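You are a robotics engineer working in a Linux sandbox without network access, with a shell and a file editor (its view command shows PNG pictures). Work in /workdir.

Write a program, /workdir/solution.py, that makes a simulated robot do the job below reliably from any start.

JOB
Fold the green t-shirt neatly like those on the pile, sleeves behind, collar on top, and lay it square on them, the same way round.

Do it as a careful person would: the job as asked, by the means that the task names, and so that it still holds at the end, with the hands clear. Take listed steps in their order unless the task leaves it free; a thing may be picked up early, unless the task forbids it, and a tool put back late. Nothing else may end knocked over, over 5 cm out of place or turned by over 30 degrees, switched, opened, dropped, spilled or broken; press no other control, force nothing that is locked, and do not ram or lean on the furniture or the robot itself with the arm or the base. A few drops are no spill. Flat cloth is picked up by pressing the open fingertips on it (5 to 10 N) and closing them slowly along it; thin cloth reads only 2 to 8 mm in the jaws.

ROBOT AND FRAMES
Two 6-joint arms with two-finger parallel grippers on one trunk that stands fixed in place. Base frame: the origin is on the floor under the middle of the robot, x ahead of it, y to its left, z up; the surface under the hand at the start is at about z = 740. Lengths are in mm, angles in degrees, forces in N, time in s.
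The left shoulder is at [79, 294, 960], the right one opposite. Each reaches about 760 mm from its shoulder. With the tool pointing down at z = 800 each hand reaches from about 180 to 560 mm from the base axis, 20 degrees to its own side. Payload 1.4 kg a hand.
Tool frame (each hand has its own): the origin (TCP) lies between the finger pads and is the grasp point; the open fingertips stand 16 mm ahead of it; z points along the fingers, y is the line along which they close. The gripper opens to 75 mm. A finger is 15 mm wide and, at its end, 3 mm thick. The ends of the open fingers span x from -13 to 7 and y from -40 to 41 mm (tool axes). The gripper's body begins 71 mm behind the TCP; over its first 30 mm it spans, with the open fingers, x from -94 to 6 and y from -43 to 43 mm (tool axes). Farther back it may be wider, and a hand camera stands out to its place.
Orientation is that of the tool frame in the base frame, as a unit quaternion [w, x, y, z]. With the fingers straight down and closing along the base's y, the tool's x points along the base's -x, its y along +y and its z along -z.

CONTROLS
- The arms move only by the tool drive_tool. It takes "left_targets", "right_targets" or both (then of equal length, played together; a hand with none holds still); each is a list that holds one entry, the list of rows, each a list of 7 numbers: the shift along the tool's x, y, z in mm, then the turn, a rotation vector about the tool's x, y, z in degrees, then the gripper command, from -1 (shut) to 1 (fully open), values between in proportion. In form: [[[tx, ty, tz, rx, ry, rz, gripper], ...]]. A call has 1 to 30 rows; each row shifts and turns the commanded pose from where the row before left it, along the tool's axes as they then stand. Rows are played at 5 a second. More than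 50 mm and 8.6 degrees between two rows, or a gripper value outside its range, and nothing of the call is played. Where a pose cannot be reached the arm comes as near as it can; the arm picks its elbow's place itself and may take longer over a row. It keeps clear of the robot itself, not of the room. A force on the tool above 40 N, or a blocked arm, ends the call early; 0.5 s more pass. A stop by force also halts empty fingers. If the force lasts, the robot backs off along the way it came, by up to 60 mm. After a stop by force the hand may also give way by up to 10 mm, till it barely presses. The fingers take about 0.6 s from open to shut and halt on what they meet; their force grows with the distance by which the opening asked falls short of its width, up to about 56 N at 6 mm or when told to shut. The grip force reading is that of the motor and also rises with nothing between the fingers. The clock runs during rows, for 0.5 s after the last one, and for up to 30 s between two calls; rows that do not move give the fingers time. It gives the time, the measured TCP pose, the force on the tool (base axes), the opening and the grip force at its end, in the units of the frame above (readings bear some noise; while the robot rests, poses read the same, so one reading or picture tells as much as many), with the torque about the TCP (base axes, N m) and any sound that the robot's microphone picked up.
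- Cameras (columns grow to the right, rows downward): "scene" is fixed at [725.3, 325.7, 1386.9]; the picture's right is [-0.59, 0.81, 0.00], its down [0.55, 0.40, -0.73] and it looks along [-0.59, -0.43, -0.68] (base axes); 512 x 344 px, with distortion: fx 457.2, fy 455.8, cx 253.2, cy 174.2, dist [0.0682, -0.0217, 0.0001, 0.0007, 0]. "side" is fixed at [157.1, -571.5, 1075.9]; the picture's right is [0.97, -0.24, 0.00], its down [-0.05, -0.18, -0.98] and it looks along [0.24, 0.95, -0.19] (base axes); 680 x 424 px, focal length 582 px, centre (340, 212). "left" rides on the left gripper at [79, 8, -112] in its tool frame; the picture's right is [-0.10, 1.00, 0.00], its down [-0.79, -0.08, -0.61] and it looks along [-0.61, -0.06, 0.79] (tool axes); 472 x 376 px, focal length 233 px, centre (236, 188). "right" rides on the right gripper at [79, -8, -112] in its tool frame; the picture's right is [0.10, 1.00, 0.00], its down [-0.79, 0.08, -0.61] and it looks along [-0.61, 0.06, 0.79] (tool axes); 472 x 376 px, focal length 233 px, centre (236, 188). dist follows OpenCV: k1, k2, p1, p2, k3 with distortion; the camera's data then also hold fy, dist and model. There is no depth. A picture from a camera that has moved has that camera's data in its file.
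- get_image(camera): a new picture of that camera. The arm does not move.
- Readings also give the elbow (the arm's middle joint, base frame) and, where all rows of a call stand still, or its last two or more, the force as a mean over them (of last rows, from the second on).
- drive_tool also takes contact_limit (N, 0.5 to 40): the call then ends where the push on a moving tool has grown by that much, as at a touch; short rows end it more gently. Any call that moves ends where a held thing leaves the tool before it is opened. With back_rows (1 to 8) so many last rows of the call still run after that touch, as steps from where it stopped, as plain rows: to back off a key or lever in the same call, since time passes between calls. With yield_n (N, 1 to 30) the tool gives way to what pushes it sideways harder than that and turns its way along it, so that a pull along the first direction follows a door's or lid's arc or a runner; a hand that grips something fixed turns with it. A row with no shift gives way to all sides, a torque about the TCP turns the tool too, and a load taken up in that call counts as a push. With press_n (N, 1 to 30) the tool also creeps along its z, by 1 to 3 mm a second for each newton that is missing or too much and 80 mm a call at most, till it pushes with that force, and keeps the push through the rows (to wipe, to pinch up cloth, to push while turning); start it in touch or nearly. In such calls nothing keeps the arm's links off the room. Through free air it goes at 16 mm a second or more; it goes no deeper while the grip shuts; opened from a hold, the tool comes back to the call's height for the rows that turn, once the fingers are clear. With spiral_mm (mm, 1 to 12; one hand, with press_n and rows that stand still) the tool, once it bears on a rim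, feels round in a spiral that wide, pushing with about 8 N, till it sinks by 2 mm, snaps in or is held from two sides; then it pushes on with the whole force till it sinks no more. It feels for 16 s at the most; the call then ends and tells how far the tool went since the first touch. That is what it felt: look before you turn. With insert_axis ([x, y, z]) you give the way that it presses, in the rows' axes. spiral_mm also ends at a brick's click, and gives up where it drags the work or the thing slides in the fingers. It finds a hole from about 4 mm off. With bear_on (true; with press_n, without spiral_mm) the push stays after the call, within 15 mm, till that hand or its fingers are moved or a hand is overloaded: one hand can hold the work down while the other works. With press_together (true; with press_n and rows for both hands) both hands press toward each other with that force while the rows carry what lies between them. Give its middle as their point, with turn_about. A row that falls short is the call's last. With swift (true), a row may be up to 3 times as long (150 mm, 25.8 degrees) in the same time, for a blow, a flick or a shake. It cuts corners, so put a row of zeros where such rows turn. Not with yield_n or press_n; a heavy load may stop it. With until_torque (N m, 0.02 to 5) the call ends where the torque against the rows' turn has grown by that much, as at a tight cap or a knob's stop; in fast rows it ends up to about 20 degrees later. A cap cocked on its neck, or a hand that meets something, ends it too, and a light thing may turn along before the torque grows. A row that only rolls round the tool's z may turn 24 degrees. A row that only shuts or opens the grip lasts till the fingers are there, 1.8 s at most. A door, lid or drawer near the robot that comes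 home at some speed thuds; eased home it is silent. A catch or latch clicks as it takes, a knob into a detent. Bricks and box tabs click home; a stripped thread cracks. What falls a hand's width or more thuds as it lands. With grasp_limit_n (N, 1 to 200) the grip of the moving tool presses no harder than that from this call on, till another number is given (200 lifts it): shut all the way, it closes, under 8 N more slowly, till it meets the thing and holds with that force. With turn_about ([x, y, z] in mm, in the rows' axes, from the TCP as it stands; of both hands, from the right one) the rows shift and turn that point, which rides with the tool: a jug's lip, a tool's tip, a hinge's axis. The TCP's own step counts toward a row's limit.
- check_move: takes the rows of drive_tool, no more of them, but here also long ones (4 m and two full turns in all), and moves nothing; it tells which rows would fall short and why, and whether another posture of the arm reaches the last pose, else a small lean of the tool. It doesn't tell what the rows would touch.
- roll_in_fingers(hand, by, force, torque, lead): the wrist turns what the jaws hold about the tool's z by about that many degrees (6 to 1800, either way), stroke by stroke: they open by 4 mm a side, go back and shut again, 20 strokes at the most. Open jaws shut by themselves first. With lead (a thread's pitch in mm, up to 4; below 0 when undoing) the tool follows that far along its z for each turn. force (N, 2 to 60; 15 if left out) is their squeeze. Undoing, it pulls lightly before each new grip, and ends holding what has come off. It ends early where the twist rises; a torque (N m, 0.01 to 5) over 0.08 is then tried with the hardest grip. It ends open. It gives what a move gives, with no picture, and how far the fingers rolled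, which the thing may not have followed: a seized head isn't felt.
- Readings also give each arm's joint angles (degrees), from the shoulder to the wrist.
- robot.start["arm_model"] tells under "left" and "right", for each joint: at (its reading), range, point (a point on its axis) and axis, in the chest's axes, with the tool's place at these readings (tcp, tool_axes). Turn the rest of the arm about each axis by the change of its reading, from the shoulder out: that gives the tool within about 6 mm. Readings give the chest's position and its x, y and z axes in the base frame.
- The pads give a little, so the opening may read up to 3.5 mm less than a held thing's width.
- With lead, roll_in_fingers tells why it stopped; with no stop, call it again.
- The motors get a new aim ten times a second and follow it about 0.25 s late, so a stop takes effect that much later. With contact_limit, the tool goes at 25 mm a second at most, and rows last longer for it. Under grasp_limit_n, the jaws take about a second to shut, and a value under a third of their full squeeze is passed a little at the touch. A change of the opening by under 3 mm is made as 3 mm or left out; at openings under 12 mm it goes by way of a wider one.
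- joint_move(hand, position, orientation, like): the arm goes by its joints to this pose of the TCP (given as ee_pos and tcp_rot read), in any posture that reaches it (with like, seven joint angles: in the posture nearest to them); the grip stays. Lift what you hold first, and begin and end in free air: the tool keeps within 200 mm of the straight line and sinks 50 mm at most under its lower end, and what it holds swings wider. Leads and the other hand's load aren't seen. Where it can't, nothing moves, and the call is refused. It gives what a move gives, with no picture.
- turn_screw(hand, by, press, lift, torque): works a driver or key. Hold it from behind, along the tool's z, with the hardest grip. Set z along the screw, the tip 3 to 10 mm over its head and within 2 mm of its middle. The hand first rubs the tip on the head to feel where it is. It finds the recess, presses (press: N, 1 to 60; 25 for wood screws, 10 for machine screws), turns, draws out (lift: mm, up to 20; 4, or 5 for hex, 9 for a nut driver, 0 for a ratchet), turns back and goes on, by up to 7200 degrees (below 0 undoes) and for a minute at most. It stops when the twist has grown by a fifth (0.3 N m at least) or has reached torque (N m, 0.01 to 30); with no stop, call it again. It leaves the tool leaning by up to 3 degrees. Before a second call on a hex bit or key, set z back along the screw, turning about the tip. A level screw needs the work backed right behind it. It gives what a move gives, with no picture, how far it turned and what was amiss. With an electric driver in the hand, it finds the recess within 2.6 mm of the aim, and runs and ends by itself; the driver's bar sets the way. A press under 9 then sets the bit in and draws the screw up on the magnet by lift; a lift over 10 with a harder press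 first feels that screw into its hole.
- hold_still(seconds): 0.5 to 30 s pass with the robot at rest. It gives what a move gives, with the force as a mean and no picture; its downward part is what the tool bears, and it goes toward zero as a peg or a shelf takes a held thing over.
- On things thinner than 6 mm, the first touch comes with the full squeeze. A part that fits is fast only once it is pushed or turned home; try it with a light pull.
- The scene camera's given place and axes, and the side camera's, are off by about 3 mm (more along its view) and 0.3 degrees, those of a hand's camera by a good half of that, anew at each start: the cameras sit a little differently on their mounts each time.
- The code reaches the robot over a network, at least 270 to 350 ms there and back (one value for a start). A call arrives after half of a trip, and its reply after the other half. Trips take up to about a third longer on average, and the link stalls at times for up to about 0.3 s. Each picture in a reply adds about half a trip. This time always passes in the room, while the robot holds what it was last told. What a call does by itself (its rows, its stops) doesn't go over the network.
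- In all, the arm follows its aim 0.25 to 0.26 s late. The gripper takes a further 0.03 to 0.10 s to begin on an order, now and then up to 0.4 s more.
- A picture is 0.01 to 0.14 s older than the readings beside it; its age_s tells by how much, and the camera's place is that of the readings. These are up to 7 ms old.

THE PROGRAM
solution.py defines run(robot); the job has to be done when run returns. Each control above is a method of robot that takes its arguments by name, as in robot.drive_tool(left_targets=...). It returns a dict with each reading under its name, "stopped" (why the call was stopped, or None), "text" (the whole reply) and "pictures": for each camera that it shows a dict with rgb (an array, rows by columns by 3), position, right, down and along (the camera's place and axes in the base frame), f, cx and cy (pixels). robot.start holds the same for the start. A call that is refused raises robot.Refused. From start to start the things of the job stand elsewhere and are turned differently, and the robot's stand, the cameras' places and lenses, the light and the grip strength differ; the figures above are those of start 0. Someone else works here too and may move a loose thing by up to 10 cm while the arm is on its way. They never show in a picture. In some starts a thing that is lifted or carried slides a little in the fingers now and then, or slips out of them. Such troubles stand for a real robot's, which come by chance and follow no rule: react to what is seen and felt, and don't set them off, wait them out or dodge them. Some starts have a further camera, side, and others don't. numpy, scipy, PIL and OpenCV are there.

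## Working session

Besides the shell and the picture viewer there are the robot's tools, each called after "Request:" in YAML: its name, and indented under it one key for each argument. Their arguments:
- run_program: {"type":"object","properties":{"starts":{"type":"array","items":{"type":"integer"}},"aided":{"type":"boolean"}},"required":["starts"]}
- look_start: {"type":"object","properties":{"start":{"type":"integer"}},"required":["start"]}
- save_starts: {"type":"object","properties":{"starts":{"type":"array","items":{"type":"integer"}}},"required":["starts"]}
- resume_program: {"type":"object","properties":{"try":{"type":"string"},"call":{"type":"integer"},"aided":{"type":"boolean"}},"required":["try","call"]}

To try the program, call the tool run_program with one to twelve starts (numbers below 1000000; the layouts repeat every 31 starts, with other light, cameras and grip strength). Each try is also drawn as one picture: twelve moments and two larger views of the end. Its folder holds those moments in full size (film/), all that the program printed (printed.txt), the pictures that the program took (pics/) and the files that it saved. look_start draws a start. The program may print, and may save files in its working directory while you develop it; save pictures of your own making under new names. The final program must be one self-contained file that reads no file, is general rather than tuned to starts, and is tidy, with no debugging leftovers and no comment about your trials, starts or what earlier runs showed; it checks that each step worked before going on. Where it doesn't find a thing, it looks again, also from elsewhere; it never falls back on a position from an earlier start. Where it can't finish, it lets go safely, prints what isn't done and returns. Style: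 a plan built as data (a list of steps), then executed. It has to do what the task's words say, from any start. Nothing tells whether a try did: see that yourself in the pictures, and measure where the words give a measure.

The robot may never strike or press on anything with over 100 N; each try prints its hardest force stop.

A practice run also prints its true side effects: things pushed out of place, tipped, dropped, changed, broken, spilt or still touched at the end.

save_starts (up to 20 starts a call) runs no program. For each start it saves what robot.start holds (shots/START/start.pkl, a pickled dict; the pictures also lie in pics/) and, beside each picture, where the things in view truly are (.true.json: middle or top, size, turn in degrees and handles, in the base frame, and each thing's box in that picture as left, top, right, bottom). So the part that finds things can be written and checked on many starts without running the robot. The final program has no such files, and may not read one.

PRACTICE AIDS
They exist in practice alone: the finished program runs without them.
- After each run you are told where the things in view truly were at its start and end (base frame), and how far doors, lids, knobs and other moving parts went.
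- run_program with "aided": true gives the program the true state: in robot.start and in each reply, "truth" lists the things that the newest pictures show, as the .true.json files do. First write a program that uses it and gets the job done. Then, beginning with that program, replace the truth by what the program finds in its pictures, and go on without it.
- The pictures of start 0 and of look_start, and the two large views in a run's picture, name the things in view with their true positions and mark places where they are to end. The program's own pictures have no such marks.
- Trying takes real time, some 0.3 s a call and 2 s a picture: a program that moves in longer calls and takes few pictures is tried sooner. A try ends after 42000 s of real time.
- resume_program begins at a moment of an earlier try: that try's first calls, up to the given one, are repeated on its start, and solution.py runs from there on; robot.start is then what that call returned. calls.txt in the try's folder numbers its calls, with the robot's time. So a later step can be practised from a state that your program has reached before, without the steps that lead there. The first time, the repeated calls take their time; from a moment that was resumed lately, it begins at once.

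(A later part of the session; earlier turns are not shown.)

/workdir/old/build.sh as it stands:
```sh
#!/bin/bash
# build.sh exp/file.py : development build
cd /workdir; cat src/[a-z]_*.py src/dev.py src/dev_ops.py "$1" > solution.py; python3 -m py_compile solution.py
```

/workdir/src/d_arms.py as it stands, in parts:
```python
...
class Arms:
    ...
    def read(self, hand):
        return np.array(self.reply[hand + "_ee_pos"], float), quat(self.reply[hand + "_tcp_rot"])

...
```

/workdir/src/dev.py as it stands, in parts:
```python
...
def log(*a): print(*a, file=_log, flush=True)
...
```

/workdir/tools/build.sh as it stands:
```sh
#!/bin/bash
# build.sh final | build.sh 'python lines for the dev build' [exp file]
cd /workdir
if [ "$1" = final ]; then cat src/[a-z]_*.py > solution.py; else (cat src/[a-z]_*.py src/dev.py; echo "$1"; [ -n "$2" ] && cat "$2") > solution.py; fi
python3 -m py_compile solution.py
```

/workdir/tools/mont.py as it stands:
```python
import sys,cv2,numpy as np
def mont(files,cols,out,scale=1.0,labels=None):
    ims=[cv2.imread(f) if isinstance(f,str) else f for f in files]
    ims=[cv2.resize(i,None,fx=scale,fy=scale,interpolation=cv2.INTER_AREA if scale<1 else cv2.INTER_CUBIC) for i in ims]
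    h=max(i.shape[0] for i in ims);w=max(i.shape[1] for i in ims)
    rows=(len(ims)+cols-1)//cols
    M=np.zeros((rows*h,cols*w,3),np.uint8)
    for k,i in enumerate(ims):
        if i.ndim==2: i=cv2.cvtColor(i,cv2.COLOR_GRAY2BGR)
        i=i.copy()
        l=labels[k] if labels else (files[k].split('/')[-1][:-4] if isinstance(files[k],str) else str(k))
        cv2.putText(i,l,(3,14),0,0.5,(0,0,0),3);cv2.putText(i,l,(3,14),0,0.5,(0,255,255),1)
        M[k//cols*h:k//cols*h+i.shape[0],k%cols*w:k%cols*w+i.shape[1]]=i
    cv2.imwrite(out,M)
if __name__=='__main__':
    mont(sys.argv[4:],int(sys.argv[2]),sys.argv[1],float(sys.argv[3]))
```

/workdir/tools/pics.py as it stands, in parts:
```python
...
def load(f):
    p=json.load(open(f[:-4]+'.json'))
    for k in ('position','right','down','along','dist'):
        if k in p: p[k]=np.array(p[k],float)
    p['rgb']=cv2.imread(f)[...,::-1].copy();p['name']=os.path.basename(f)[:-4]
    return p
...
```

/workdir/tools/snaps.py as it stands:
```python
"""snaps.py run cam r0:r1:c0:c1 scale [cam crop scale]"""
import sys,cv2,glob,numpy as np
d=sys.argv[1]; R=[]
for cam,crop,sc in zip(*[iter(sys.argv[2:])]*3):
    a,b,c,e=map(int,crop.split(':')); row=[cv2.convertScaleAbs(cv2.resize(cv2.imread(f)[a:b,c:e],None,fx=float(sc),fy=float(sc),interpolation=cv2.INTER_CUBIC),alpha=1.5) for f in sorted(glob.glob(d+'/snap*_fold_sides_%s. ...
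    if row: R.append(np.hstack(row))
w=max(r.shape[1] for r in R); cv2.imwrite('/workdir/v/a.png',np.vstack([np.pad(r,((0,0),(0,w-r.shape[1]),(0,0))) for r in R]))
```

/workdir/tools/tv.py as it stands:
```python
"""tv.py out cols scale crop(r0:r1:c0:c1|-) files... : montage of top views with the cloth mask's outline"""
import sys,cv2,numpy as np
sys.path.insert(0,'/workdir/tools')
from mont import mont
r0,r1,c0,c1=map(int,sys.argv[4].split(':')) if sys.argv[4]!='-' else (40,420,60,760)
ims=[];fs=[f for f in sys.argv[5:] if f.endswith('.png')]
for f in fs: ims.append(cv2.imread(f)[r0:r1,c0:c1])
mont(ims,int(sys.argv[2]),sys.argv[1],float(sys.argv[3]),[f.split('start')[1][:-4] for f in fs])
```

View /workdir/v/a.png

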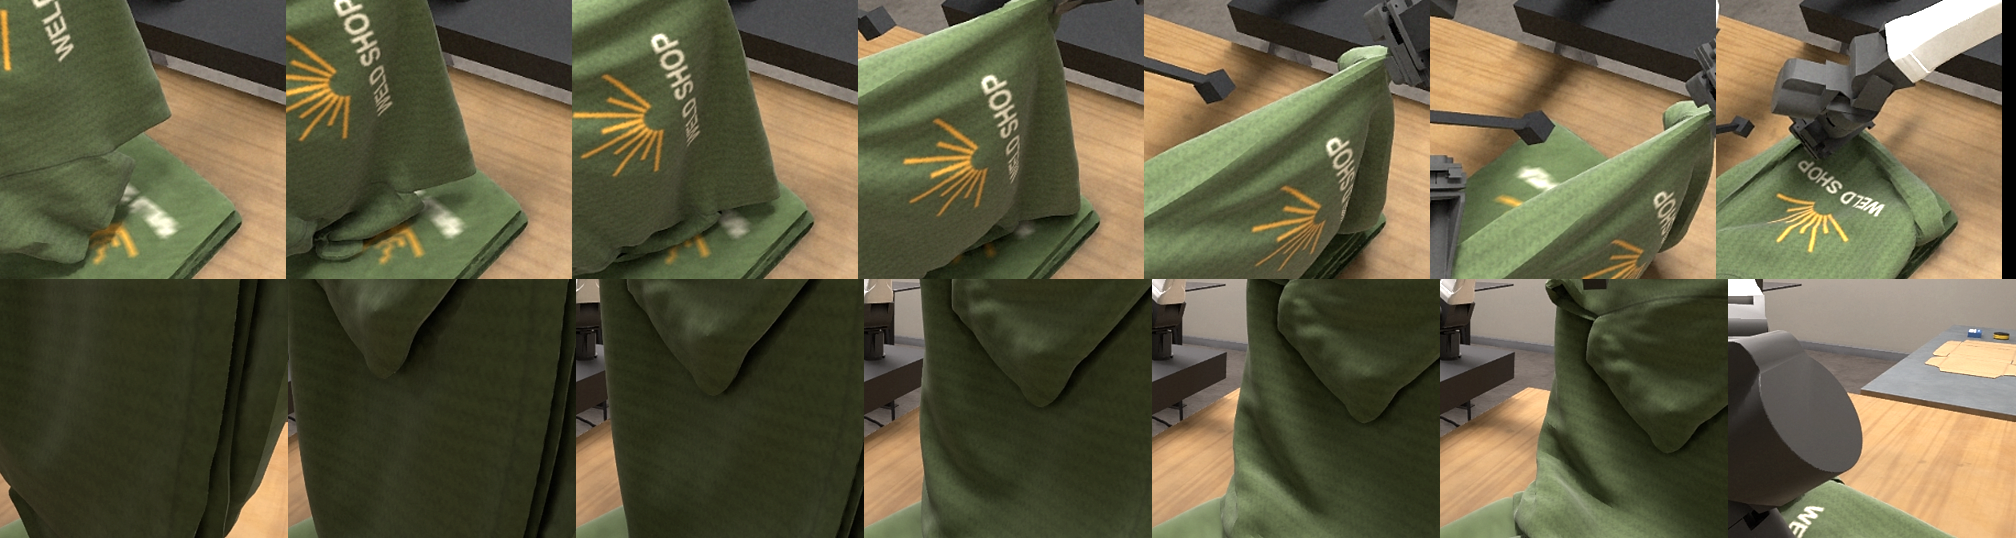

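```bash
cd /workdir; tools/build.sh 'LAST=8; GENTLY=30.; LAYING=[[(0,-30,450,14),(0,10,385,12),(0,28,365,11)],[(0,45,345,10),(0,80,333,9)],[(0,130,327,8)],[(0,185,320,7)],[(0,220,300,6.3)],FOLDING]' && python3 tools/dry.py 12 19 | cut -c1-300
```

```text
12 sim 240 awake 96 cpu 8 [] staging [520, -180] -10.0;  ; home [39, 237] 8
19 sim 282 awake 106 cpu 8 [] staging [440, -150] -10.0;  ; home [69, 195] -11
```

Request:
resume_program:
  try: "045_start756"
  call: 184
  aided: true

```text
start 756: the program ran to its end; ended at 347 s after 70 calls; force stops 0; side effects: tee pile was pushed out of place; picture: runs/047_start756/film.png
truly, at the start (base frame, mm): green t-shirt middle [407.0, 17.0, 761.0], its own corners (two of the hem, then the upper outer ends) [[277.0, 84.0, 741.0], [426.0, 32.0, 745.0], [278.0, 6.0, 744.0], [324.0, 179.0, 741.0]], the middle of its top edge [494.0, 99.0, 741.0], 24% lying open; folded green t-shirt middle [495.0, -426.0, 769.0], turned -107.0 degrees; folded green t-shirt middle [498.0, -416.0, 749.0], turned -109.0 degrees
truly, at the end (base frame, mm): green t-shirt middle [487.0, -183.0, 791.0], its own corners (two of the hem, then the upper outer ends) [[618.0, -196.0, 781.0], [561.0, -332.0, 794.0], [549.0, -212.0, 793.0], [515.0, -201.0, 780.0]], the middle of its top edge [669.0, -217.0, 781.0], 30% lying open; folded green t-shirt middle [519.0, -185.0, 749.0], turned -108.0 degrees
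span 286; top829 [[-182,-130],[127,-142],[135,146],[-187,139]] n[154,19]; home [16, 231] 2
```

```bash
cd /workdir; python3 tools/snaps.py $(ls -d runs/*_start756 | tail -1) scene 90:344:0:260 1.1
```

```text
(no output)
```

View /workdir/v/a.png

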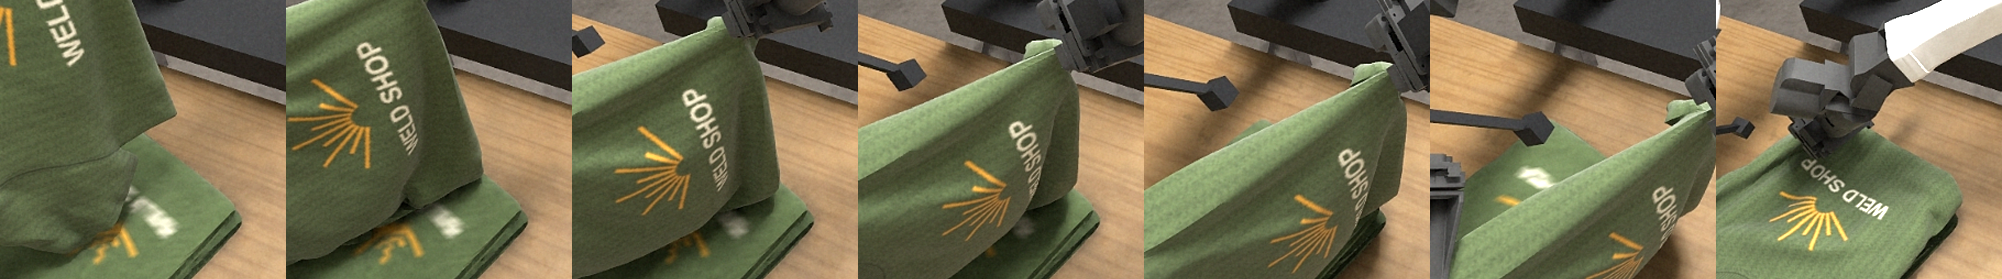

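```bash
cd /workdir && python3 tools/tv.py v/a.png 3 1.8 110:350:370:610 runs/045_start756/top06_fold_sides.png runs/04{6,7}_start756/top07_fold_sides.png; grep -E "wall|\| l.*\| r" runs/047_start756/log.txt | cut -c1-170 | tail -12
```

```text
c215 297s r16 n1      | l [284, 249, 945] l28 e[8, -3, -4] F[8, -2, 1] g5.2 | r [524, 112, 941] l47 e[-12, 9, -5] F[-8, -5, -3] g6.5
c216 303s r75 n20      | l [339, -153, 1266] l74 e[11, 4, -11] F[2, -1, -2] g5.2 | r [559, -305, 1271] l77 e[-5, 14, -6] F[0, 2, 1] g6.3
c219 306s r30 n7      | l [357, -103, 1143] l56 e[8, -2, -9] F[6, -7, 4] g5.2 | r [586, -249, 1139] l69 e[-3, 2, -10] F[4, -1, 4] g6.3
c222 309s r21 n4      | l [371, -54, 1111] l47 e[6, -2, -11] F[4, -4, 2] g5.2 | r [603, -191, 1116] l70 e[-5, 1, -1] F[-4, -1, 0] g6.3
c225 312s r18 n2      | l [387, -6, 1109] l48 e[7, -2, -7] F[9, -6, 5] g5.2 | r [618, -141, 1101] l69 e[-6, -1, -9] F[-11, -1, -5] g6.3
c228 314s r15 n2      | l [398, 46, 1111] l41 e[2, -1, 0] F[1, -1, -1] g5.2 | r [638, -83, 1102] l63 e[-5, 0, -4] F[-14, -4, -8] g6.3
c231 317s r19 n2      | l [409, 79, 1084] l39 e[4, -1, -6] F[5, -3, 3] g5.2 | r [649, -46, 1081] l63 e[-5, 0, -5] F[0, -1, 0] g6.3
c234 323s r89 n21      | l [314, -254, 820] l41 e[5, 3, 9] F[0, 3, 1] g5.2 | r [572, -332, 816] l40 e[3, 6, 6] F[4, 2, 0] g6.1
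c237 326s r35 n5      | l [311, -252, 868] l39 e[2, 5, -12] F[-8, 11, -2] g30.2 | r [570, -335, 872] l39 e[0, 3, -9] F[4, -1, -2] g30.2
c242 335s r2 n7      | l [437, 94, 1107] l28 e[2, -3, -2] F[10, -1, 6] g74.5 | r [376, -532, 1088] l27 e[1, -5, -7] F[1, -2, 1] g74.5
CHECKPOINT 8 call 254 wall 1648
wall 1648
```

View /workdir/v/a.png

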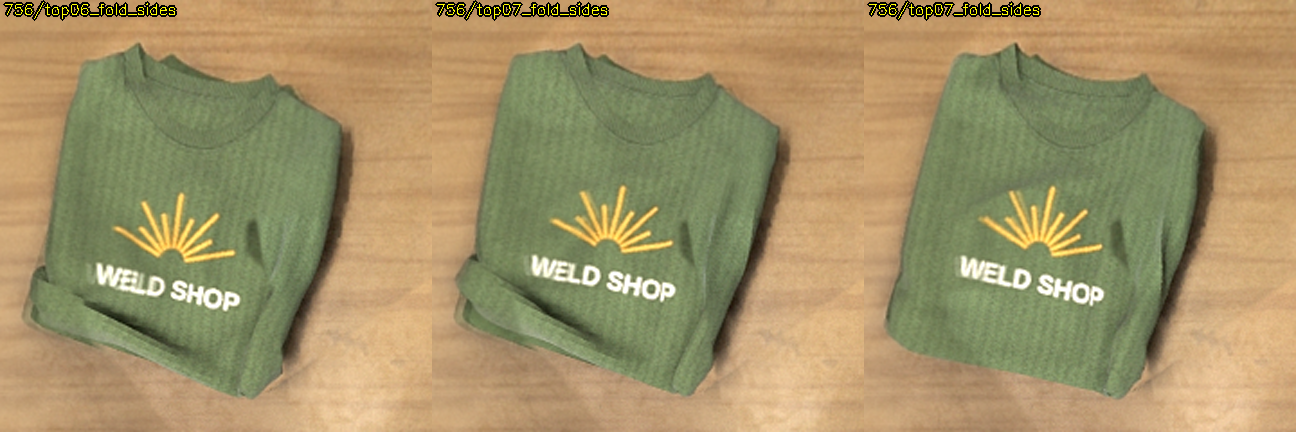

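```bash
cd /workdir; cat > tools/fin.py <<'EOF'
"""outline of the stack against the bare pile's pose: left/right extents at several places, rear, front, lettering"""
import sys,re,glob,numpy as np
from scipy import ndimage as ndi
def rot(a): c,s=np.cos(np.radians(a)),np.sin(np.radians(a)); return np.array([[c,-s],[s,c]])
A={}
for d in sys.argv[1:]:
    L=open(d+'/log.txt').read(); s=L[L.index('== fold_sides'):]; m=re.search(r'pile \[(\d+), (-?\d+)\] (\S+)',s); o=np.array([int(m[1]),int(m[2])]); h=float(m[3])
    for step in ('fetch_pile','fold_sides','smooth'):
        F=sorted(glob.glob(d+'/top*_%s.npz'%step))
        if not F: continue
        c=np.load(F[-1])['cloth']
        def ext(a,l,da,dl):
            t=np.arange(260.); P=o+np.c_[a+da*t,l+dl*t]@rot(h).T; v=ndi.map_coordinates(c*1.,[(960-P[:,0])/2,(760-P[:,1])/2],order=1); return int(np.argmax(v<.5))
        r=[[ext(a,0,0,s_) for a in(-150,-100,-30,40,110)] for s_ in(1,-1)]+[[ext(0,l,-1,0) for l in(110,0,-110)],[max(ext(0,l,1,0) for l in R) for R in (range(110,135,4),range(40,105,3),range(-105,-40,3),range(-135,-110,4))]]
        t=''
        if step=='smooth':
            m=re.search(r'shirt \[(\d+), (-?\d+)\] (\S+)',s[s.index('== smooth'):])
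            if m: t='text %s %+.0f'%(np.round((np.array([int(m[1]),int(m[2])])-o)@rot(h)).astype(int).tolist(),float(m[3])-h)
        if step!='fetch_pile': print(d[-3:],step[:4],'L',r[0],'R',r[1],'rear',r[2],'front',r[3],t); A.setdefault(step,[]).append(sum(r,[]))
for k,v in A.items(): print(k,np.round(np.mean(v,0)).astype(int).tolist())
EOF
python3 tools/fin.py runs/045_* runs/047_*; cat > /tmp/neck.py <<'EOF'
import sys,re,glob,numpy as np,cv2
sys.path.insert(0,'/workdir/tools'); from tr import load
from scipy import ndimage as ndi
def rot(a): c,s=np.cos(np.radians(a)),np.sin(np.radians(a)); return np.array([[c,-s],[s,c]])
for d in sys.argv[1:]:
    L=open(d+'/log.txt').read()
    if '== fold_sides' not in L: continue
    s=L[L.index('== fold_sides'):]; m=re.search(r'shirt \[(\d+), (-?\d+)\] (\S+)',s); o=np.array([int(m[1]),int(m[2])]); h=float(m[3])
    c=np.load(sorted(glob.glob(d+'/top*_fold_across.npz'))[-1])['cloth']
    def ext(l):
        t=np.arange(330.); P=o+np.c_[t,l+0*t]@rot(h).T; v=ndi.map_coordinates(c*1.,[(960-P[:,0])/2,(760-P[:,1])/2],order=1); return int(np.argmax(v<.5))
    f={l:ext(l) for l in range(-180,181)}
    sc=lambda n:sum(2*f[n+s*73]-f[n+s*50]-f[n+s*96] for s in(1,-1))
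    n=max(range(-60,61),key=sc); pk=[max(R,key=f.get) for R in(range(10,125),range(-125,-10))]
    t=[t for t in load(d) if t[2]=='green t-shirt' and t[1] in('fold_across','fetch_pile')][-1][3]
    print(d[-3:],'match',n,sc(n),'peaks',pk,sum(pk)//2,[f[p] for p in pk],'true',np.round((np.array(t['neck'][:2])-o)@rot(h)),re.findall(r' n(\[.*?\])',s)[:1])
EOF
python3 /tmp/neck.py runs/036_* runs/037_* runs/045_*
```

```text
744 fold L [148, 150, 151, 158, 158] R [147, 151, 152, 152, 144] rear [172, 173, 175] front [172, 183, 184, 166] 
744 smoo L [148, 152, 155, 158, 157] R [153, 161, 154, 155, 148] rear [172, 175, 171] front [172, 183, 184, 166] text [-76, 4] +0
745 fold L [145, 151, 155, 156, 156] R [153, 158, 154, 152, 142] rear [175, 173, 178] front [168, 190, 196, 170] 
745 smoo L [145, 151, 155, 156, 155] R [163, 162, 157, 152, 146] rear [176, 175, 176] front [168, 190, 194, 170] text [-80, 2] +1
746 fold L [144, 146, 146, 147, 147] R [156, 156, 159, 153, 142] rear [199, 194, 189] front [162, 179, 185, 167] 
746 smoo L [141, 142, 142, 141, 141] R [181, 184, 178, 173, 160] rear [195, 194, 183] front [160, 178, 180, 167] text [-85, -16] +1
748 fold L [148, 151, 153, 154, 155] R [149, 154, 155, 154, 142] rear [180, 171, 168] front [160, 169, 188, 170] 
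748 smoo L [145, 153, 153, 154, 155] R [149, 160, 162, 159, 144] rear [180, 172, 168] front [160, 169, 186, 170] text [-79, -4] +6
749 fold L [147, 148, 146, 150, 151] R [173, 170, 162, 156, 153] rear [176, 183, 186] front [172, 185, 178, 167] 
749 smoo L [147, 146, 146, 150, 151] R [179, 176, 160, 158, 155] rear [178, 181, 184] front [174, 185, 178, 167] text [-79, -5] -2
750 fold L [141, 147, 148, 150, 153] R [165, 172, 166, 159, 166] rear [169, 171, 173] front [171, 184, 184, 168] 
750 smoo L [141, 147, 146, 149, 151] R [173, 176, 164, 159, 166] rear [169, 172, 173] front [170, 184, 184, 168] text [-71, -11] +1
752 fold L [141, 142, 143, 146, 150] R [150, 155, 155, 154, 150] rear [169, 171, 173] front [190, 199, 193, 185] 
752 smoo L [141, 140, 145, 146, 148] R [154, 165, 160, 156, 153] rear [169, 171, 172] front [190, 200, 193, 185] text [-57, -12] -4
756 fold L [137, 139, 148, 159, 162] R [145, 144, 154, 151, 143] rear [171, 169, 181] front [160, 160, 170, 148] 
756 smoo L [137, 137, 148, 157, 160] R [156, 163, 164, 160, 147] rear [169, 169, 175] front [155, 161, 169, 148] text [-87, -3] +6
756 fold L [144, 145, 151, 156, 154] R [146, 147, 149, 152, 141] rear [191, 183, 177] front [152, 164, 175, 155] 
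fold_sides [144, 147, 149, 153, 154, 154, 156, 156, 154, 147, 178, 176, 178, 167, 179, 184, 166]
smooth [143, 146, 149, 151, 152, 164, 168, 162, 159, 152, 176, 176, 175, 169, 181, 184, 168]
541 match 2 56 peaks [74, -76] -1 [269, 271] true [263.   2.] []
543 match -4 54 peaks [69, -79] -5 [260, 260] true [241.  -2.] []
546 match -22 51 peaks [53, -91] -19 [265, 257] true [245. -22.] []
550 match -17 46 peaks [52, -90] -19 [271, 264] true [262. -26.] []
551 match -14 37 peaks [51, -84] -17 [267, 263] true [254.  -5.] []
553 match -5 59 peaks [63, -82] -10 [259, 261] true [243.   4.] []
554 match -13 51 peaks [63, -90] -14 [263, 257] true [253. -20.] []
561 match -13 46 peaks [51, -86] -18 [273, 265] true [269.  -0.] []
566 match -5 51 peaks [68, -80] -6 [267, 270] true [275.  -1.] []
570 match -24 38 peaks [31, -90] -30 [267, 263] true [268. -22.] []
573 match -25 31 peaks [33, -92] -30 [257, 257] true [253. -34.] []
577 match -15 56 peaks [58, -88] -15 [260, 253] true [241. -10.] []
578 match -14 54 peaks [54, -87] -17 [260, 259] true [251. -10.] []
582 match -2 55 peaks [67, -76] -5 [266, 265] true [252.   6.] []
584 match -15 47 peaks [65, -88] -12 [268, 260] true [246.  -7.] []
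744 match -11 50 peaks [62, -85] -12 [269, 265] true [247.  -1.] ['[166,-3]']
745 match -8 40 peaks [64, -76] -6 [272, 272] true [263.  -8.] ['[181,3]']
746 match -14 29 peaks [44, -87] -22 [270, 266] true [263.  -8.] ['[166,-1]']
748 match -1 46 peaks [72, -74] -1 [268, 271] true [265.  -3.] ['[164,18]']
749 match -17 39 peaks [46, -85] -20 [265, 259] true [256. -21.] ['[165,-20]']
750 match -12 50 peaks [61, -88] -14 [262, 258] true [250. -10.] ['[166,-16]']
752 match -32 32 peaks [35, -102] -34 [264, 258] true [266. -35.] ['[186,-29]']
756 match -5 50 peaks [70, -78] -4 [265, 262] true [255.   4.] ['[148,29]']
```

```bash
cd /workdir && cat > tools/pushes.py <<'EOF'
import sys,re,numpy as np; sys.path.insert(0,'/workdir/tools'); from tr import load,rot
for d in sys.argv[1:]:
    T=load(d); L=open(d+'/log.txt').read(); print('==',d)
    def off(call):
        cur={t[2]:t[3] for t in T if t[0]<=call}; lo,hi=cur['folded green t-shirt37'],cur['folded green t-shirt38']
        return '%s%+.0f'%(np.round((np.array(lo['centre'][:2])-hi['centre'][:2])@rot(hi['yaw']+90)).astype(int).tolist(),lo['yaw']-hi['yaw'])
    for k,p in enumerate(L.split('\npush ')[1:]):
        rows=re.findall(r'c(\d+) .*n\d+ +\| [lr] \[\d+, -?\d+, (7\d\d)\] l(\d+) e\[.*?, (-?\d+)\] F\[(.*?)\]',p)
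        calls=[int(c) for c in re.findall(r'^c(\d+) ',p.split('\npile')[0],flags=re.M)]
        z=[round(int(r[1])-16*np.cos(np.radians(int(r[2])))-7*np.sin(np.radians(int(r[2])))-740) for r in rows[:-1]]
        print('  ',p.split(' to ')[0],'tips',z,'e',[int(r[3]) for r in rows[:-1]],off(calls[0]),'->',off(calls[-1]+3))
EOF
python3 tools/pushes.py runs/045_*
```

```text
== runs/045_start744
   left 1.0 e -10 tips [21, 15, 12, 16, 20, 19] e [10, 4, 5, 13, 22, 23] [4, -1]-3 -> [5, 0]-2
   right -0.8 e 50 tips [16, 4, 12, 13, 17, 18, 18] e [4, -8, -5, -1, 7, 13, 19] [5, 0]-2 -> [-2, 17]-1
   right -0.8 e -90 tips [15, 4, 13, 16, 17, 17, 18] e [2, -9, -6, 0, 6, 11, 17] [-2, 17]-1 -> [5, 4]-1
   right 1.0 e -60 tips [17, 6, 12, 14, 15, 15, 16] e [4, -8, -6, -3, 1, 6, 11] [5, 4]-1 -> [3, 13]-1
== runs/045_start745
   left 1.0 e -10 tips [17, 13, 9, 12, 13, 14, 16] e [6, 2, 3, 7, 12, 18, 19] [3, 4]-2 -> [4, 2]-2
   right -0.8 e 50 tips [20, 7, 12, 14, 16, 17, 18] e [7, -6, -4, 0, 6, 12, 18] [4, 2]-2 -> [-4, 17]-1
   right 1.0 e -80 tips [19, 11, 13, 16, 17, 17, 18] e [6, -3, 0, 5, 10, 16, 19] [-4, 17]-1 -> [3, 6]-1
   right 1.0 e -40 tips [18, 10, 13, 15, 15, 16, 15] e [5, -3, -1, 3, 7, 12, 17] [3, 6]-1 -> [4, 9]-1
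== runs/045_start746
   left 1.0 e -10 tips [18, 15, 14, 16, 16, 16, 16] e [7, 4, 8, 14, 20, 20, 20] [3, 4]-2 -> [4, 2]-1
   right -0.8 e 40 tips [19, 3, 12, 13, 14, 14, 14] e [6, -10, -8, -5, 0, 4, 8] [4, 2]-1 -> [-1, 21]+0
== runs/045_start748
   left 1.0 e -20 tips [17, 13, 10, 15, 16, 17, 18] e [6, 2, 4, 10, 17, 21, 22] [2, 5]-2 -> [4, 7]-2
   right -0.8 e 80 tips [19, 7, 11, 18, 18, 18, 18] e [6, -7, -5, 2, 7, 12, 17] [4, 7]-2 -> [-4, 20]+0
   right 1.0 e -120 tips [19, 9, 12, 16, 19, 20, 21] e [5, -5, -4, 2, 9, 15, 21] [-4, 20]+0 -> [3, 11]+0
== runs/045_start749
   left -0.8 e 10 tips [18, 11, 12, 14, 15, 16] e [7, 0, 3, 9, 15, 20] [4, -1]-3 -> [1, 10]-2
   right -0.8 e 10 tips [14, 6, 11, 7, 11, 7, 10] e [2, -6, -4, -6, -4, -6, -6] [1, 10]-2 -> [0, 13]-2
   right -0.8 e -10 tips [20, 7, 12, 10, 10, 11, 10] e [7, -6, -4, -5, -5, -5, -5] [0, 13]-2 -> [1, 8]-2
== runs/045_start750
   left -0.8 e 10 tips [20, 13, 11, 10, 10, 11] e [9, 2, 4, 7, 9, 12] [4, -8]-2 -> [-2, 12]+1
   right -0.8 e -20 tips [19, 6, 10, 9, 9, 10, 10] e [7, -6, -5, -5, -5, -4, -3] [-2, 12]+1 -> [5, -2]+0
   right 1.0 e 0 tips [19, 7, 14, 15, 15, 15, 15] e [6, -7, -3, 1, 6, 10, 15] [5, -2]+0 -> [6, 2]+1
== runs/045_start752
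   right -0.8 e 10 tips [14, 3, 12, 16, 17, 17, 18] e [2, -9, -6, 1, 8, 13, 19] [4, -2]-2 -> [-2, 21]-3
   right 1.0 e -80 tips [19, 9, 8, 15, 20, 21, 22] e [5, -4, -7, -2, 7, 14, 19] [-2, 21]-3 -> [6, 23]-7
   right 1.0 e -10 tips [16, 10, 14, 14, 14, 14, 14] e [2, -4, -1, 3, 6, 9, 12] [6, 23]-7 -> [5, 22]-6
== runs/045_start756
   left 1.0 e -50 tips [18, 14, 11, 14, 16, 18, 19] e [7, 2, 5, 11, 18, 22, 23] [1, 9]-2 -> [5, 10]-3
   right -0.8 e 100 tips [17, 5, 4, 22, 21, 21] e [5, -7, -12, 1, 6, 10] [5, 10]-3 -> [2, 13]+4
   right -0.8 e 40 tips [14, 5, 6, 11, 10, 9, 9] e [2, -7, -10, -8, -8, -8, -8] [2, 13]+4 -> [-6, 26]+4
```

```bash
cd /workdir && ls && wc -l src/*.py && cat tools/build.sh && cat src/h_job.py
```

```text
__pycache__
exp
layouts.pkl
old
pics
runs
shapes.pkl
shots
solution.py
src
start0
tools
v
  136 src/a_kin.py
  246 src/c_eyes.py
  191 src/d_arms.py
  155 src/dev.py
  192 src/e_cloth.py
  175 src/f_hands.py
  119 src/g_routes.py
  342 src/h_job.py
   54 src/i_plan.py
 1610 total
#!/bin/bash
# build.sh final | build.sh 'python lines for the dev build' [exp file]
cd /workdir
if [ "$1" = final ]; then cat src/[a-z]_*.py > solution.py; else (cat src/[a-z]_*.py src/dev.py; echo "$1"; [ -n "$2" ] && cat "$2") > solution.py; fi
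python3 -m py_compile solution.py


# ---------------------------------------------------------------- the job

SURVEY = [[0, 0, 80, 80, 90, 0], [0, 20, 60, 84, 75, -90], [0, 0, 80, 84, 120, -90], [0, 20, 110, 45, 115, -80],
          [-10, 35, 80, 50, 90, 20], [0, 15, 90, 70, 90, 30], [-20, 10, 70, 84, 90, 60], [0, 0, 80, 84, 90, 90],
          [0, 0, 80, 84, 70, 90], [20, 10, 70, 84, 74, 110]]
SWEEP = [{"right": [-50, 0, 95, 84, 80, 100]}, {"right": [-55, 25, 55, 84, 85, 35]}] + [
    {"left": [l, 22, 58, 84, 66, 90 + l], "right": [r, 22, 58, 84, 66, 90 + r]}
    for l, r in ((14, -50), (-8, -30), (-30, -8), (-50, 14))]
ELSEWHERE = [{h: q for h in HANDS} for q in ([-20, 5, 75, 84, 90, 0], [0, 5, 75, 84, 90, 90], [18, 10, 70, 84, 72, 108])]

INSET = 33.                 # the hands hold the cross fold this far inside its ends
# The way of the hands over the pile as they trail the left flap onto it and then fold the shirt over the flap:
# the rear hand's place ahead of the pile's rear and to the left of its middle, its height over the top,
# and the skew of the hands' line.
HANGING = [(0, 130, 500, 11), (0, -30, 495, 14)]
TRAILING = [(0, -30, 450, 14), (0, 40, 400, 12), (0, 173, 345, 7), (0, 220, 300, 6.3)]
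FOLDING = [(0, 152, 265, 5), (0, 48, 192, 2), (0, -45, 100, 0), (0, -116, 38, -1.5), (0, -132, 20, -2)]
LAYING = [TRAILING, FOLDING]
GENTLY = 45.


class Job:
    def __init__(self, robot):
        self.rig = Rig(robot.start)
        self.hands = Hands(robot, self.rig)
        self.views, self.thorough = None, False
        self.pile = self.home = self.staging = self.half = None
        self.pile_z = TABLE_Z + 39

    # ------------------------------------------------------------ looking

    def pictures(self, postures, hands=HANDS):
        views = []
        for goals in postures:
            goals = {h: q for h, q in goals.items() if h in hands}
            self.hands.must(self.hands.posture(goals))
            views += [self.hands.look(h) for h in goals]
        return views

    def top(self, z=TABLE_Z + 3):
        """The table from above; it is looked at anew if anything may have changed."""
        if self.views is None:
            self.views = self.pictures(SWEEP + (ELSEWHERE if self.thorough else []))
        return TopView(self.views, self.rig.table, z)

    def see_pile(self):
        cloth = self.top(self.pile_z).cloth
        if self.half:
            cloth = cloth & ~footprint(self.half.blob.rim)
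        try:
            self.pile = find_pile(cloth, self.pile)
        except Again:
            if not (self.pile and self.pile.still_in(cloth)):
                raise
        return self.pile

    def shirt_in(self, top):
        found = patches(top.cloth & ~footprint(self.pile.outline(16)))
        if not found or found[0].area < 50000:
            raise Again("the shirt is not in sight")
        return found[0]

    def see_shirt(self):
        self.see_pile()
        return self.shirt_in(self.top())

    def read_shirt(self, blob, collar, z):
        """Finds the lettering on a shirt; if no picture shows all of it, a hand goes to look from right above."""
        sign = TopView.place(np.argwhere(self.top(z).print & blob.mask)[:, ::-1])
        if len(sign) < 60:
            raise Again("the shirt does not lie face up")
        sign = np.median(sign, axis=0)
        readings = [line for line in (read_lettering(v, sign, z) for v in self.views) if line]
        if not readings:
            spot = sign - 52 * compass(collar)
            hand = "left" if spot[1] > 0 else "right"
            out = heading(spot - shoulder(hand)[:2])
            yaw = out + wrap(collar - out, 180)
            self.hands.park(*HANDS)
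            self.hands.hover({hand: (spot - 15 * compass(yaw), tool(yaw))}, 1., z + 270)
            self.views.append(self.hands.look(hand))
            readings = [read_lettering(self.views[-1], sign, z)]
        if not readings[0]:
            raise Again("the shirt's lettering was not made out")
        return Shirt(blob, readings)

    def approach(self, grasps, opening, z=TABLE_Z + 3, height=20.):
        """Hovers over the places of a grasp and checks there that the cloth still lies as it was seen."""
        before, self.views = self.top(z), None
        idle = [h for h in HANDS if h not in grasps]
        if idle:
            self.hands.park(*idle)
        self.hands.hover(grasps, opening, z + 102)
        hand, (xy, _) = next(iter(grasps.items()))
        view = self.hands.look(hand)
        now = TopView([view], self.rig.table, z)
        changed = before.cloth & ~now.cloth | now.cloth & ~before.covers(view.pose[0] - z * UP, height)
        changed &= now.seen & before.seen & footprint(Frame(xy, 0).box(340, 340))
        if z < TABLE_Z + 10:
            changed &= ~footprint(self.pile.outline(70))
        elif self.half:
            changed &= self.half.blob.field > 70
        if cv2.erode(np.uint8(changed), disc(6)).sum() > 60:
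            raise Again("the cloth has been moved")

    # ------------------------------------------------------------ steps

    def calibrate(self):
        views = self.pictures([{h: q for h in HANDS} for q in SURVEY] + (ELSEWHERE if self.thorough else []))
        self.views = self.pictures(SWEEP)
        if self.rig.fit(views + self.views + [self.hands.look("scene")]) < .55:
            raise Again("the table's edges were not made out")

    def make_room(self):
        """Slides the pile aside if it stands where the heap has to be drawn to."""
        heap = Heap(self.see_shirt())
        if reach("right", plan_drag(heap, self.pile, self.rig.table[0])[1]) > PINCH_REACH + 5:
            room = self.pile.outline()[:, 1].min() - self.rig.table[2]
            self.slide(self.pile, Frame(self.pile.at(0, -min(room - 20, 130)), self.pile.heading))

    def draw_heap_near(self):
        for _ in range(2):
            heap = Heap(self.see_shirt())
            shift, _ = plan_drag(heap, self.pile, self.rig.table[0])
            if reach("right", heap.shoulder) < PINCH_REACH or np.linalg.norm(shift) < 25:
                break
            xy = heap.tip + 20 * compass(heap.axis)
            grasp = {"right": (xy, pinch_axes("right", xy, heap.axis - 76))}
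            self.approach(grasp, .8, height=60.)
            self.hands.pinch(grasp)
            self.hands.haul({"right": [(*xy, 774), (*(xy + shift + 12 * unit(shift)), 774)]})
            self.hands.release("right")
        if reach("right", Heap(self.see_shirt()).shoulder) > FULL_REACH:
            raise Again("the heap's shoulder is out of reach")

    def spread(self):
        """Hangs the shirt by one side, from shoulder and hem, and lays it out face up."""
        hands, heap = self.hands, Heap(self.see_shirt())
        xy = Frame(heap.shoulder, heap.shoulder_out).at(-20, -18)
        grasp = {"right": (xy, pinch_axes("right", xy, heap.shoulder_out))}
        twist = {"right": wrap(yaw_of(grasp["right"][1]) - heap.shoulder_out, 180)}
        self.approach(grasp, .6, height=60.)
        hands.pinch(grasp)

        def hem_grasp(corner):
            inside = corner - 22 * compass(heap.hem_out)
            return {"left": (inside, pinch_axes("left", inside, heap.hem_out - 180))}

        grasp = hem_grasp(heap.hem)
        aside = plan_aside(hands.aim("right"), heap, grasp["left"])
        hands.haul({"right": [(*xy, 816), aside]})
        hands.hover(grasp, .3)
        close_up = patches(TopView([hands.look("left")], self.rig.table).cloth)
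        if close_up and abs(close_up[0].outside(heap.hem[None])[0]) < 25:
            grasp = hem_grasp(close_up[0].extreme(heap.hem_out, heap.hem, 35))
        twist["left"] = wrap(yaw_of(grasp["left"][1]) - heap.hem_out, 180)
        hands.pinch(grasp)

        y = max(self.pile.outline()[:, 1].max() + 375, min(90, self.rig.table[3] - 350))
        hands.haul({"right": [(aside[0], aside[1] - 40, 965), (420, y - 245, 1036, twist["right"])],
                    "left": [(*grasp["left"][0], 835), (420, y + 245, 1036, twist["left"])]})
        span = hands.stretch((420, y, 1036), 570, 720, twist) + 5
        hands.haul_pair([(392, y, 1284), (287, y, 1272)], span, twist)
        hands.haul_pair([(280, y, 1188), (385, y, 1066), (588, y, 867), (690, y, 810), (738, y, 795)], span, twist)
        hands.release(*HANDS)

    def see_body(self):
        body = self.read_shirt(self.see_shirt(), -90, TABLE_Z + 5)
        if (abs(wrap(body.heading + 90)) > 30 or body.room(0, 0, 180) < HEM - 70
                or min(body.room(CREASE, 0, deg) for deg in (90, -90)) < SIDE):
            raise Again("the shirt does not lie spread out")
        return body

    def straighten(self):
        """Slides the spread shirt nearer by its near side; that pulls it square and rolls its far side out."""
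        hands, body = self.hands, self.see_body()
        corner = body.blob.extreme(body.heading - 135, body.at(-HEM, -SEAM), 150)
        places = {"left": corner + spin(body.heading) @ [45, 26],
                  "right": body.at(min(150, body.room(0, 25 - SEAM, 0) - 45), 20 - SEAM)}
        grasps = {h: (xy, pinch_axes(h, xy, 0, 360)) for h, xy in places.items()}
        self.approach(grasps, .3)
        x = max(NEAREST_X, self.rig.table[0] + 18)
        hands.wipe(grasps, {h: (x, xy[1] + SIGN[h] * 10) for h, xy in places.items()})

    def fold_across(self):
        """Lifts the shirt by its middle, so that the hem falls behind, and lays it down with the collar away."""
        hands, body = self.hands, self.see_body()
        self.staging = plan_staging(self.home or self.pile, self.rig.table[0])
        fold = halved_at(self.staging, self.rig.table[0])
        near = body.at(CREASE, INSET - min(body.room(CREASE, 0, -90), SEAM))
        wanted = min(body.room(CREASE, 0, 90), SEAM) - INSET
        far = next(xy for xy in (body.at(CREASE, wanted - less) for less in range(0, 400, 5))
                   if reach("left", xy) < PINCH_REACH + 20)
        grasps = {h: (xy, pinch_axes(h, xy, body.heading + 90, 360)) for h, xy in (("right", near), ("left", far))}
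        twist = {h: yaw_of(R) - body.heading for h, (_, R) in grasps.items()}
        self.approach({"right": grasps["right"]}, .6)
        hands.pinch({"right": grasps["right"]}, 2.4)
        hands.join("left", grasps["left"], .6, least=2.4)

        middle, span = (near + far) / 2, np.linalg.norm(far - near)
        raised = (445, middle[1], 890, body.heading + 22)
        hands.haul_pair([(*middle, 785, body.heading + 3), raised], span + 10, twist)
        span = hands.stretch(raised, span + 30, span + 120, twist)

        def over_fold(ahead, z):
            return (*fold.at(ahead, span / 2 + INSET - SEAM - 15), z, fold.heading)

        hands.haul_pair([(455, 140, 1050, -55), (490, 170, 1130, -38), (560, 200, 1160, -22), over_fold(375, 1160)],
                        span, twist)
        hands.haul_pair([over_fold(340, 1078), over_fold(60, 792), over_fold(20, 762)], span, twist)
        hands.release(*HANDS, opening=0.)

    def see_half(self):
        half = self.read_shirt(self.see_shirt(), self.staging.heading, TABLE_Z + 9)
        if abs(wrap(half.heading)) > 50 or max(abs(half.room(0, left, 180) + CREASE) for left in (-SIDE, 0)) > 45:
            raise Again("the shirt does not lie folded in half")
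        self.half = half

    def fetch_pile(self):
        """Slides the pile, under the open fingertips, to where both hands reach over it; a short way first."""
        pile = self.see_pile()
        self.slide(pile, Frame(pile.at(0, np.clip(pile.local(self.staging.origin)[1] / 2, 35, 70)), pile.heading))
        self.square_up()
        for _ in range(3):
            self.slide(self.see_pile(), self.staging)
            self.square_up()
            if np.linalg.norm(self.see_pile().origin - self.staging.origin) < 45:
                return
        raise Trouble("the pile does not follow the hand")

    def square_up(self):
        """If the pile's top shirt has slid ahead of the rest, pushes it back flush."""
        pile = self.see_pile()
        shear = pile.width - self.home.width
        if shear > 14:
            self.push(way_of_push(Frame(pile.at(0, shear / 2), pile.heading), self.home.width, 0, shear + 15))

    def push(self, push):
        if not push:
            raise Trouble("no hand reaches the pile's edge")
        hand, opening, way = push
        self.views, self.pile = None, self.pile.placed(way[len(way) // 2][0])
        self.hands.push(hand, opening, way, self.pile_z + 90)

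    def slide(self, pile, goal):
        hands = self.hands
        # The soft arm trails its aim, in place and in turn.
        beyond = goal.origin + 22 * unit(goal.origin - pile.origin) - [12, 0]
        way = np.linspace([*pile.origin, pile.heading], [*beyond, goal.heading + .35 * (goal.heading - pile.heading)], 7)
        for lean in range(0, 50, 5):
            axes = [tool(deg, lean) for deg in way[:, 2]]
            if min(slack("right", *tips_at(w[:2], self.pile_z + dz, R)[:2])
                   for w, R in zip(way, axes) for dz in (-28, 40)) > 3:
                break
        self.approach({"right": (pile.origin, axes[0])}, 1., self.pile_z)
        self.home = self.home or pile
        for z in np.arange(self.pile_z - 2, TABLE_Z - 20, -12):
            hands.must(hands.move({"right": [tips_at(pile.origin, dz, axes[0]) for dz in (z + 12, z)]}, 25.))
            if hands.tips("right")[2] - z > 18:
                break
        self.pile_z, self.pile = hands.tips("right")[2], pile.placed(goal)
        hands.must(hands.move({"right": [tips_at(w[:2], self.pile_z - 26, R) for w, R in zip(way, axes)]}, 22.))
        here, R = hands.tips("right")[:2], hands.at("right")[1]
        hands.must(hands.move({"right": [tips_at(here, self.pile_z + dz, R) for dz in (-10, 8, 70)]}))

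    def fold_sides(self):
        """Lifts the halved shirt by its right fold line, so that flap and sleeve fall behind,
        lays its left flap on the pile and folds the rest over it."""
        self.see_half()
        hands, pile, half = self.hands, self.pile, self.half
        below = half.room(0, -SIDE, 180)
        over_hem = np.clip(HEM - 2 * below - 34, SHOULDER - 22, half.room(0, -SIDE, 0) - 25)
        places = {"left": half.at(16 - below, -SIDE), "right": half.at(over_hem, -SIDE)}
        grasps = {h: (xy, pinch_axes(h, xy, half.heading, 360)) for h, xy in places.items()}
        twist = {h: yaw_of(R) - half.heading - 90 for h, (_, R) in grasps.items()}
        self.approach({"left": grasps["left"]}, 1.)
        hands.pinch({"left": grasps["left"]}, 4.5)
        hands.join("right", grasps["right"], 1., least=4.5, onward=-8 * compass(half.heading))
        self.half = None

        middle, span = (places["left"] + places["right"]) / 2, np.linalg.norm(places["left"] - places["right"])
        raised = (410, middle[1] + 20, 935, half.heading + 85)
        hands.haul_pair([(*middle, 805, half.heading + 90), raised], span + 5, twist)
        span = hands.stretch(raised, span + 25, span + 110, twist) - 4
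        back = 16 - (below + PEAK) / 2

        def over_pile(ahead, left, height, skew):
            line = min(pile.heading - skew, -10 - skew if skew > 10 else 90)        # high up, the arms need more room
            return (*(pile.at(back + ahead, left) + span / 2 * compass(line)), self.pile_z + height, line + 90)

        hands.haul_pair([(405, middle[1], 1195, half.heading + 85)] + [over_pile(*way) for way in HANGING], span, twist)
        for stretch in LAYING:
            hands.haul_pair([over_pile(*way) for way in stretch], span, twist, GENTLY)
        self.pile_z += 14
        hands.release(*HANDS)

    def smooth(self):
        """Strokes the last fold flat, outward and lightly."""
        pile, self.views = self.pile, None
        self.hands.park("left")
        for ahead in (-135, -20):
            self.hands.stroke("right", pile.at(ahead, -70), pile.at(ahead, -170), self.pile_z + 11, tool(pile.heading - 90))

    def see_stack(self):
        pile, top = self.pile, self.top(self.pile_z)
        stack = next(blob for blob in patches(top.cloth) if blob.outside(pile.origin[None])[0] < 0)
        self.see_pile()
        shirt = self.read_shirt(stack, pile.heading, self.pile_z + 11)
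        if (np.percentile(outside_box(stack.rim, pile, pile.length, pile.width), 97) > 32
                or abs(wrap(shirt.heading - pile.heading)) > 12 or abs(pile.local(shirt.origin)[1]) > 30):
            raise Again("the shirt does not lie square on the pile")

    def return_pile(self):
        """Pushes the pile back to its place by its left edge, in stages with a look after each."""
        for _ in range(10 if self.home else 0):
            push = plan_push(self.see_pile(), self.home)
            if not push:
                break
            self.push(push)

    def see_home(self):
        if self.home:
            pile = self.see_pile()
            if np.linalg.norm(pile.origin - self.home.origin) > 45 or abs(wrap(pile.heading - self.home.heading)) > 27:
                raise Again("the pile stands off its place")

    def let_go(self):
        """Lowers whatever is still held onto the middle of the table, and takes both hands away."""
        hands = self.hands
        holding = [h for h in HANDS if hands.holds(h)]
        if holding:
            middle = np.mean([hands.tips(h) for h in holding], axis=0)
            shift = np.array([np.clip(middle[0], 400, 520), np.clip(middle[1], 0, 200), middle[2]]) - middle
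            if middle[2] > self.pile_z + 50:
                hands.carry({h: [hands.tips(h) + shift, (*(hands.tips(h) + shift)[:2], 775)] for h in holding})
            hands.release(*holding)
        low = [h for h in HANDS if hands.at(h)[0][2] < self.pile_z + 50]
        if low:
            hands.carry({h: [hands.tips(h) + 25 * UP, hands.tips(h) + 110 * UP] for h in low}, grip=1.)
        hands.park(*HANDS)
```

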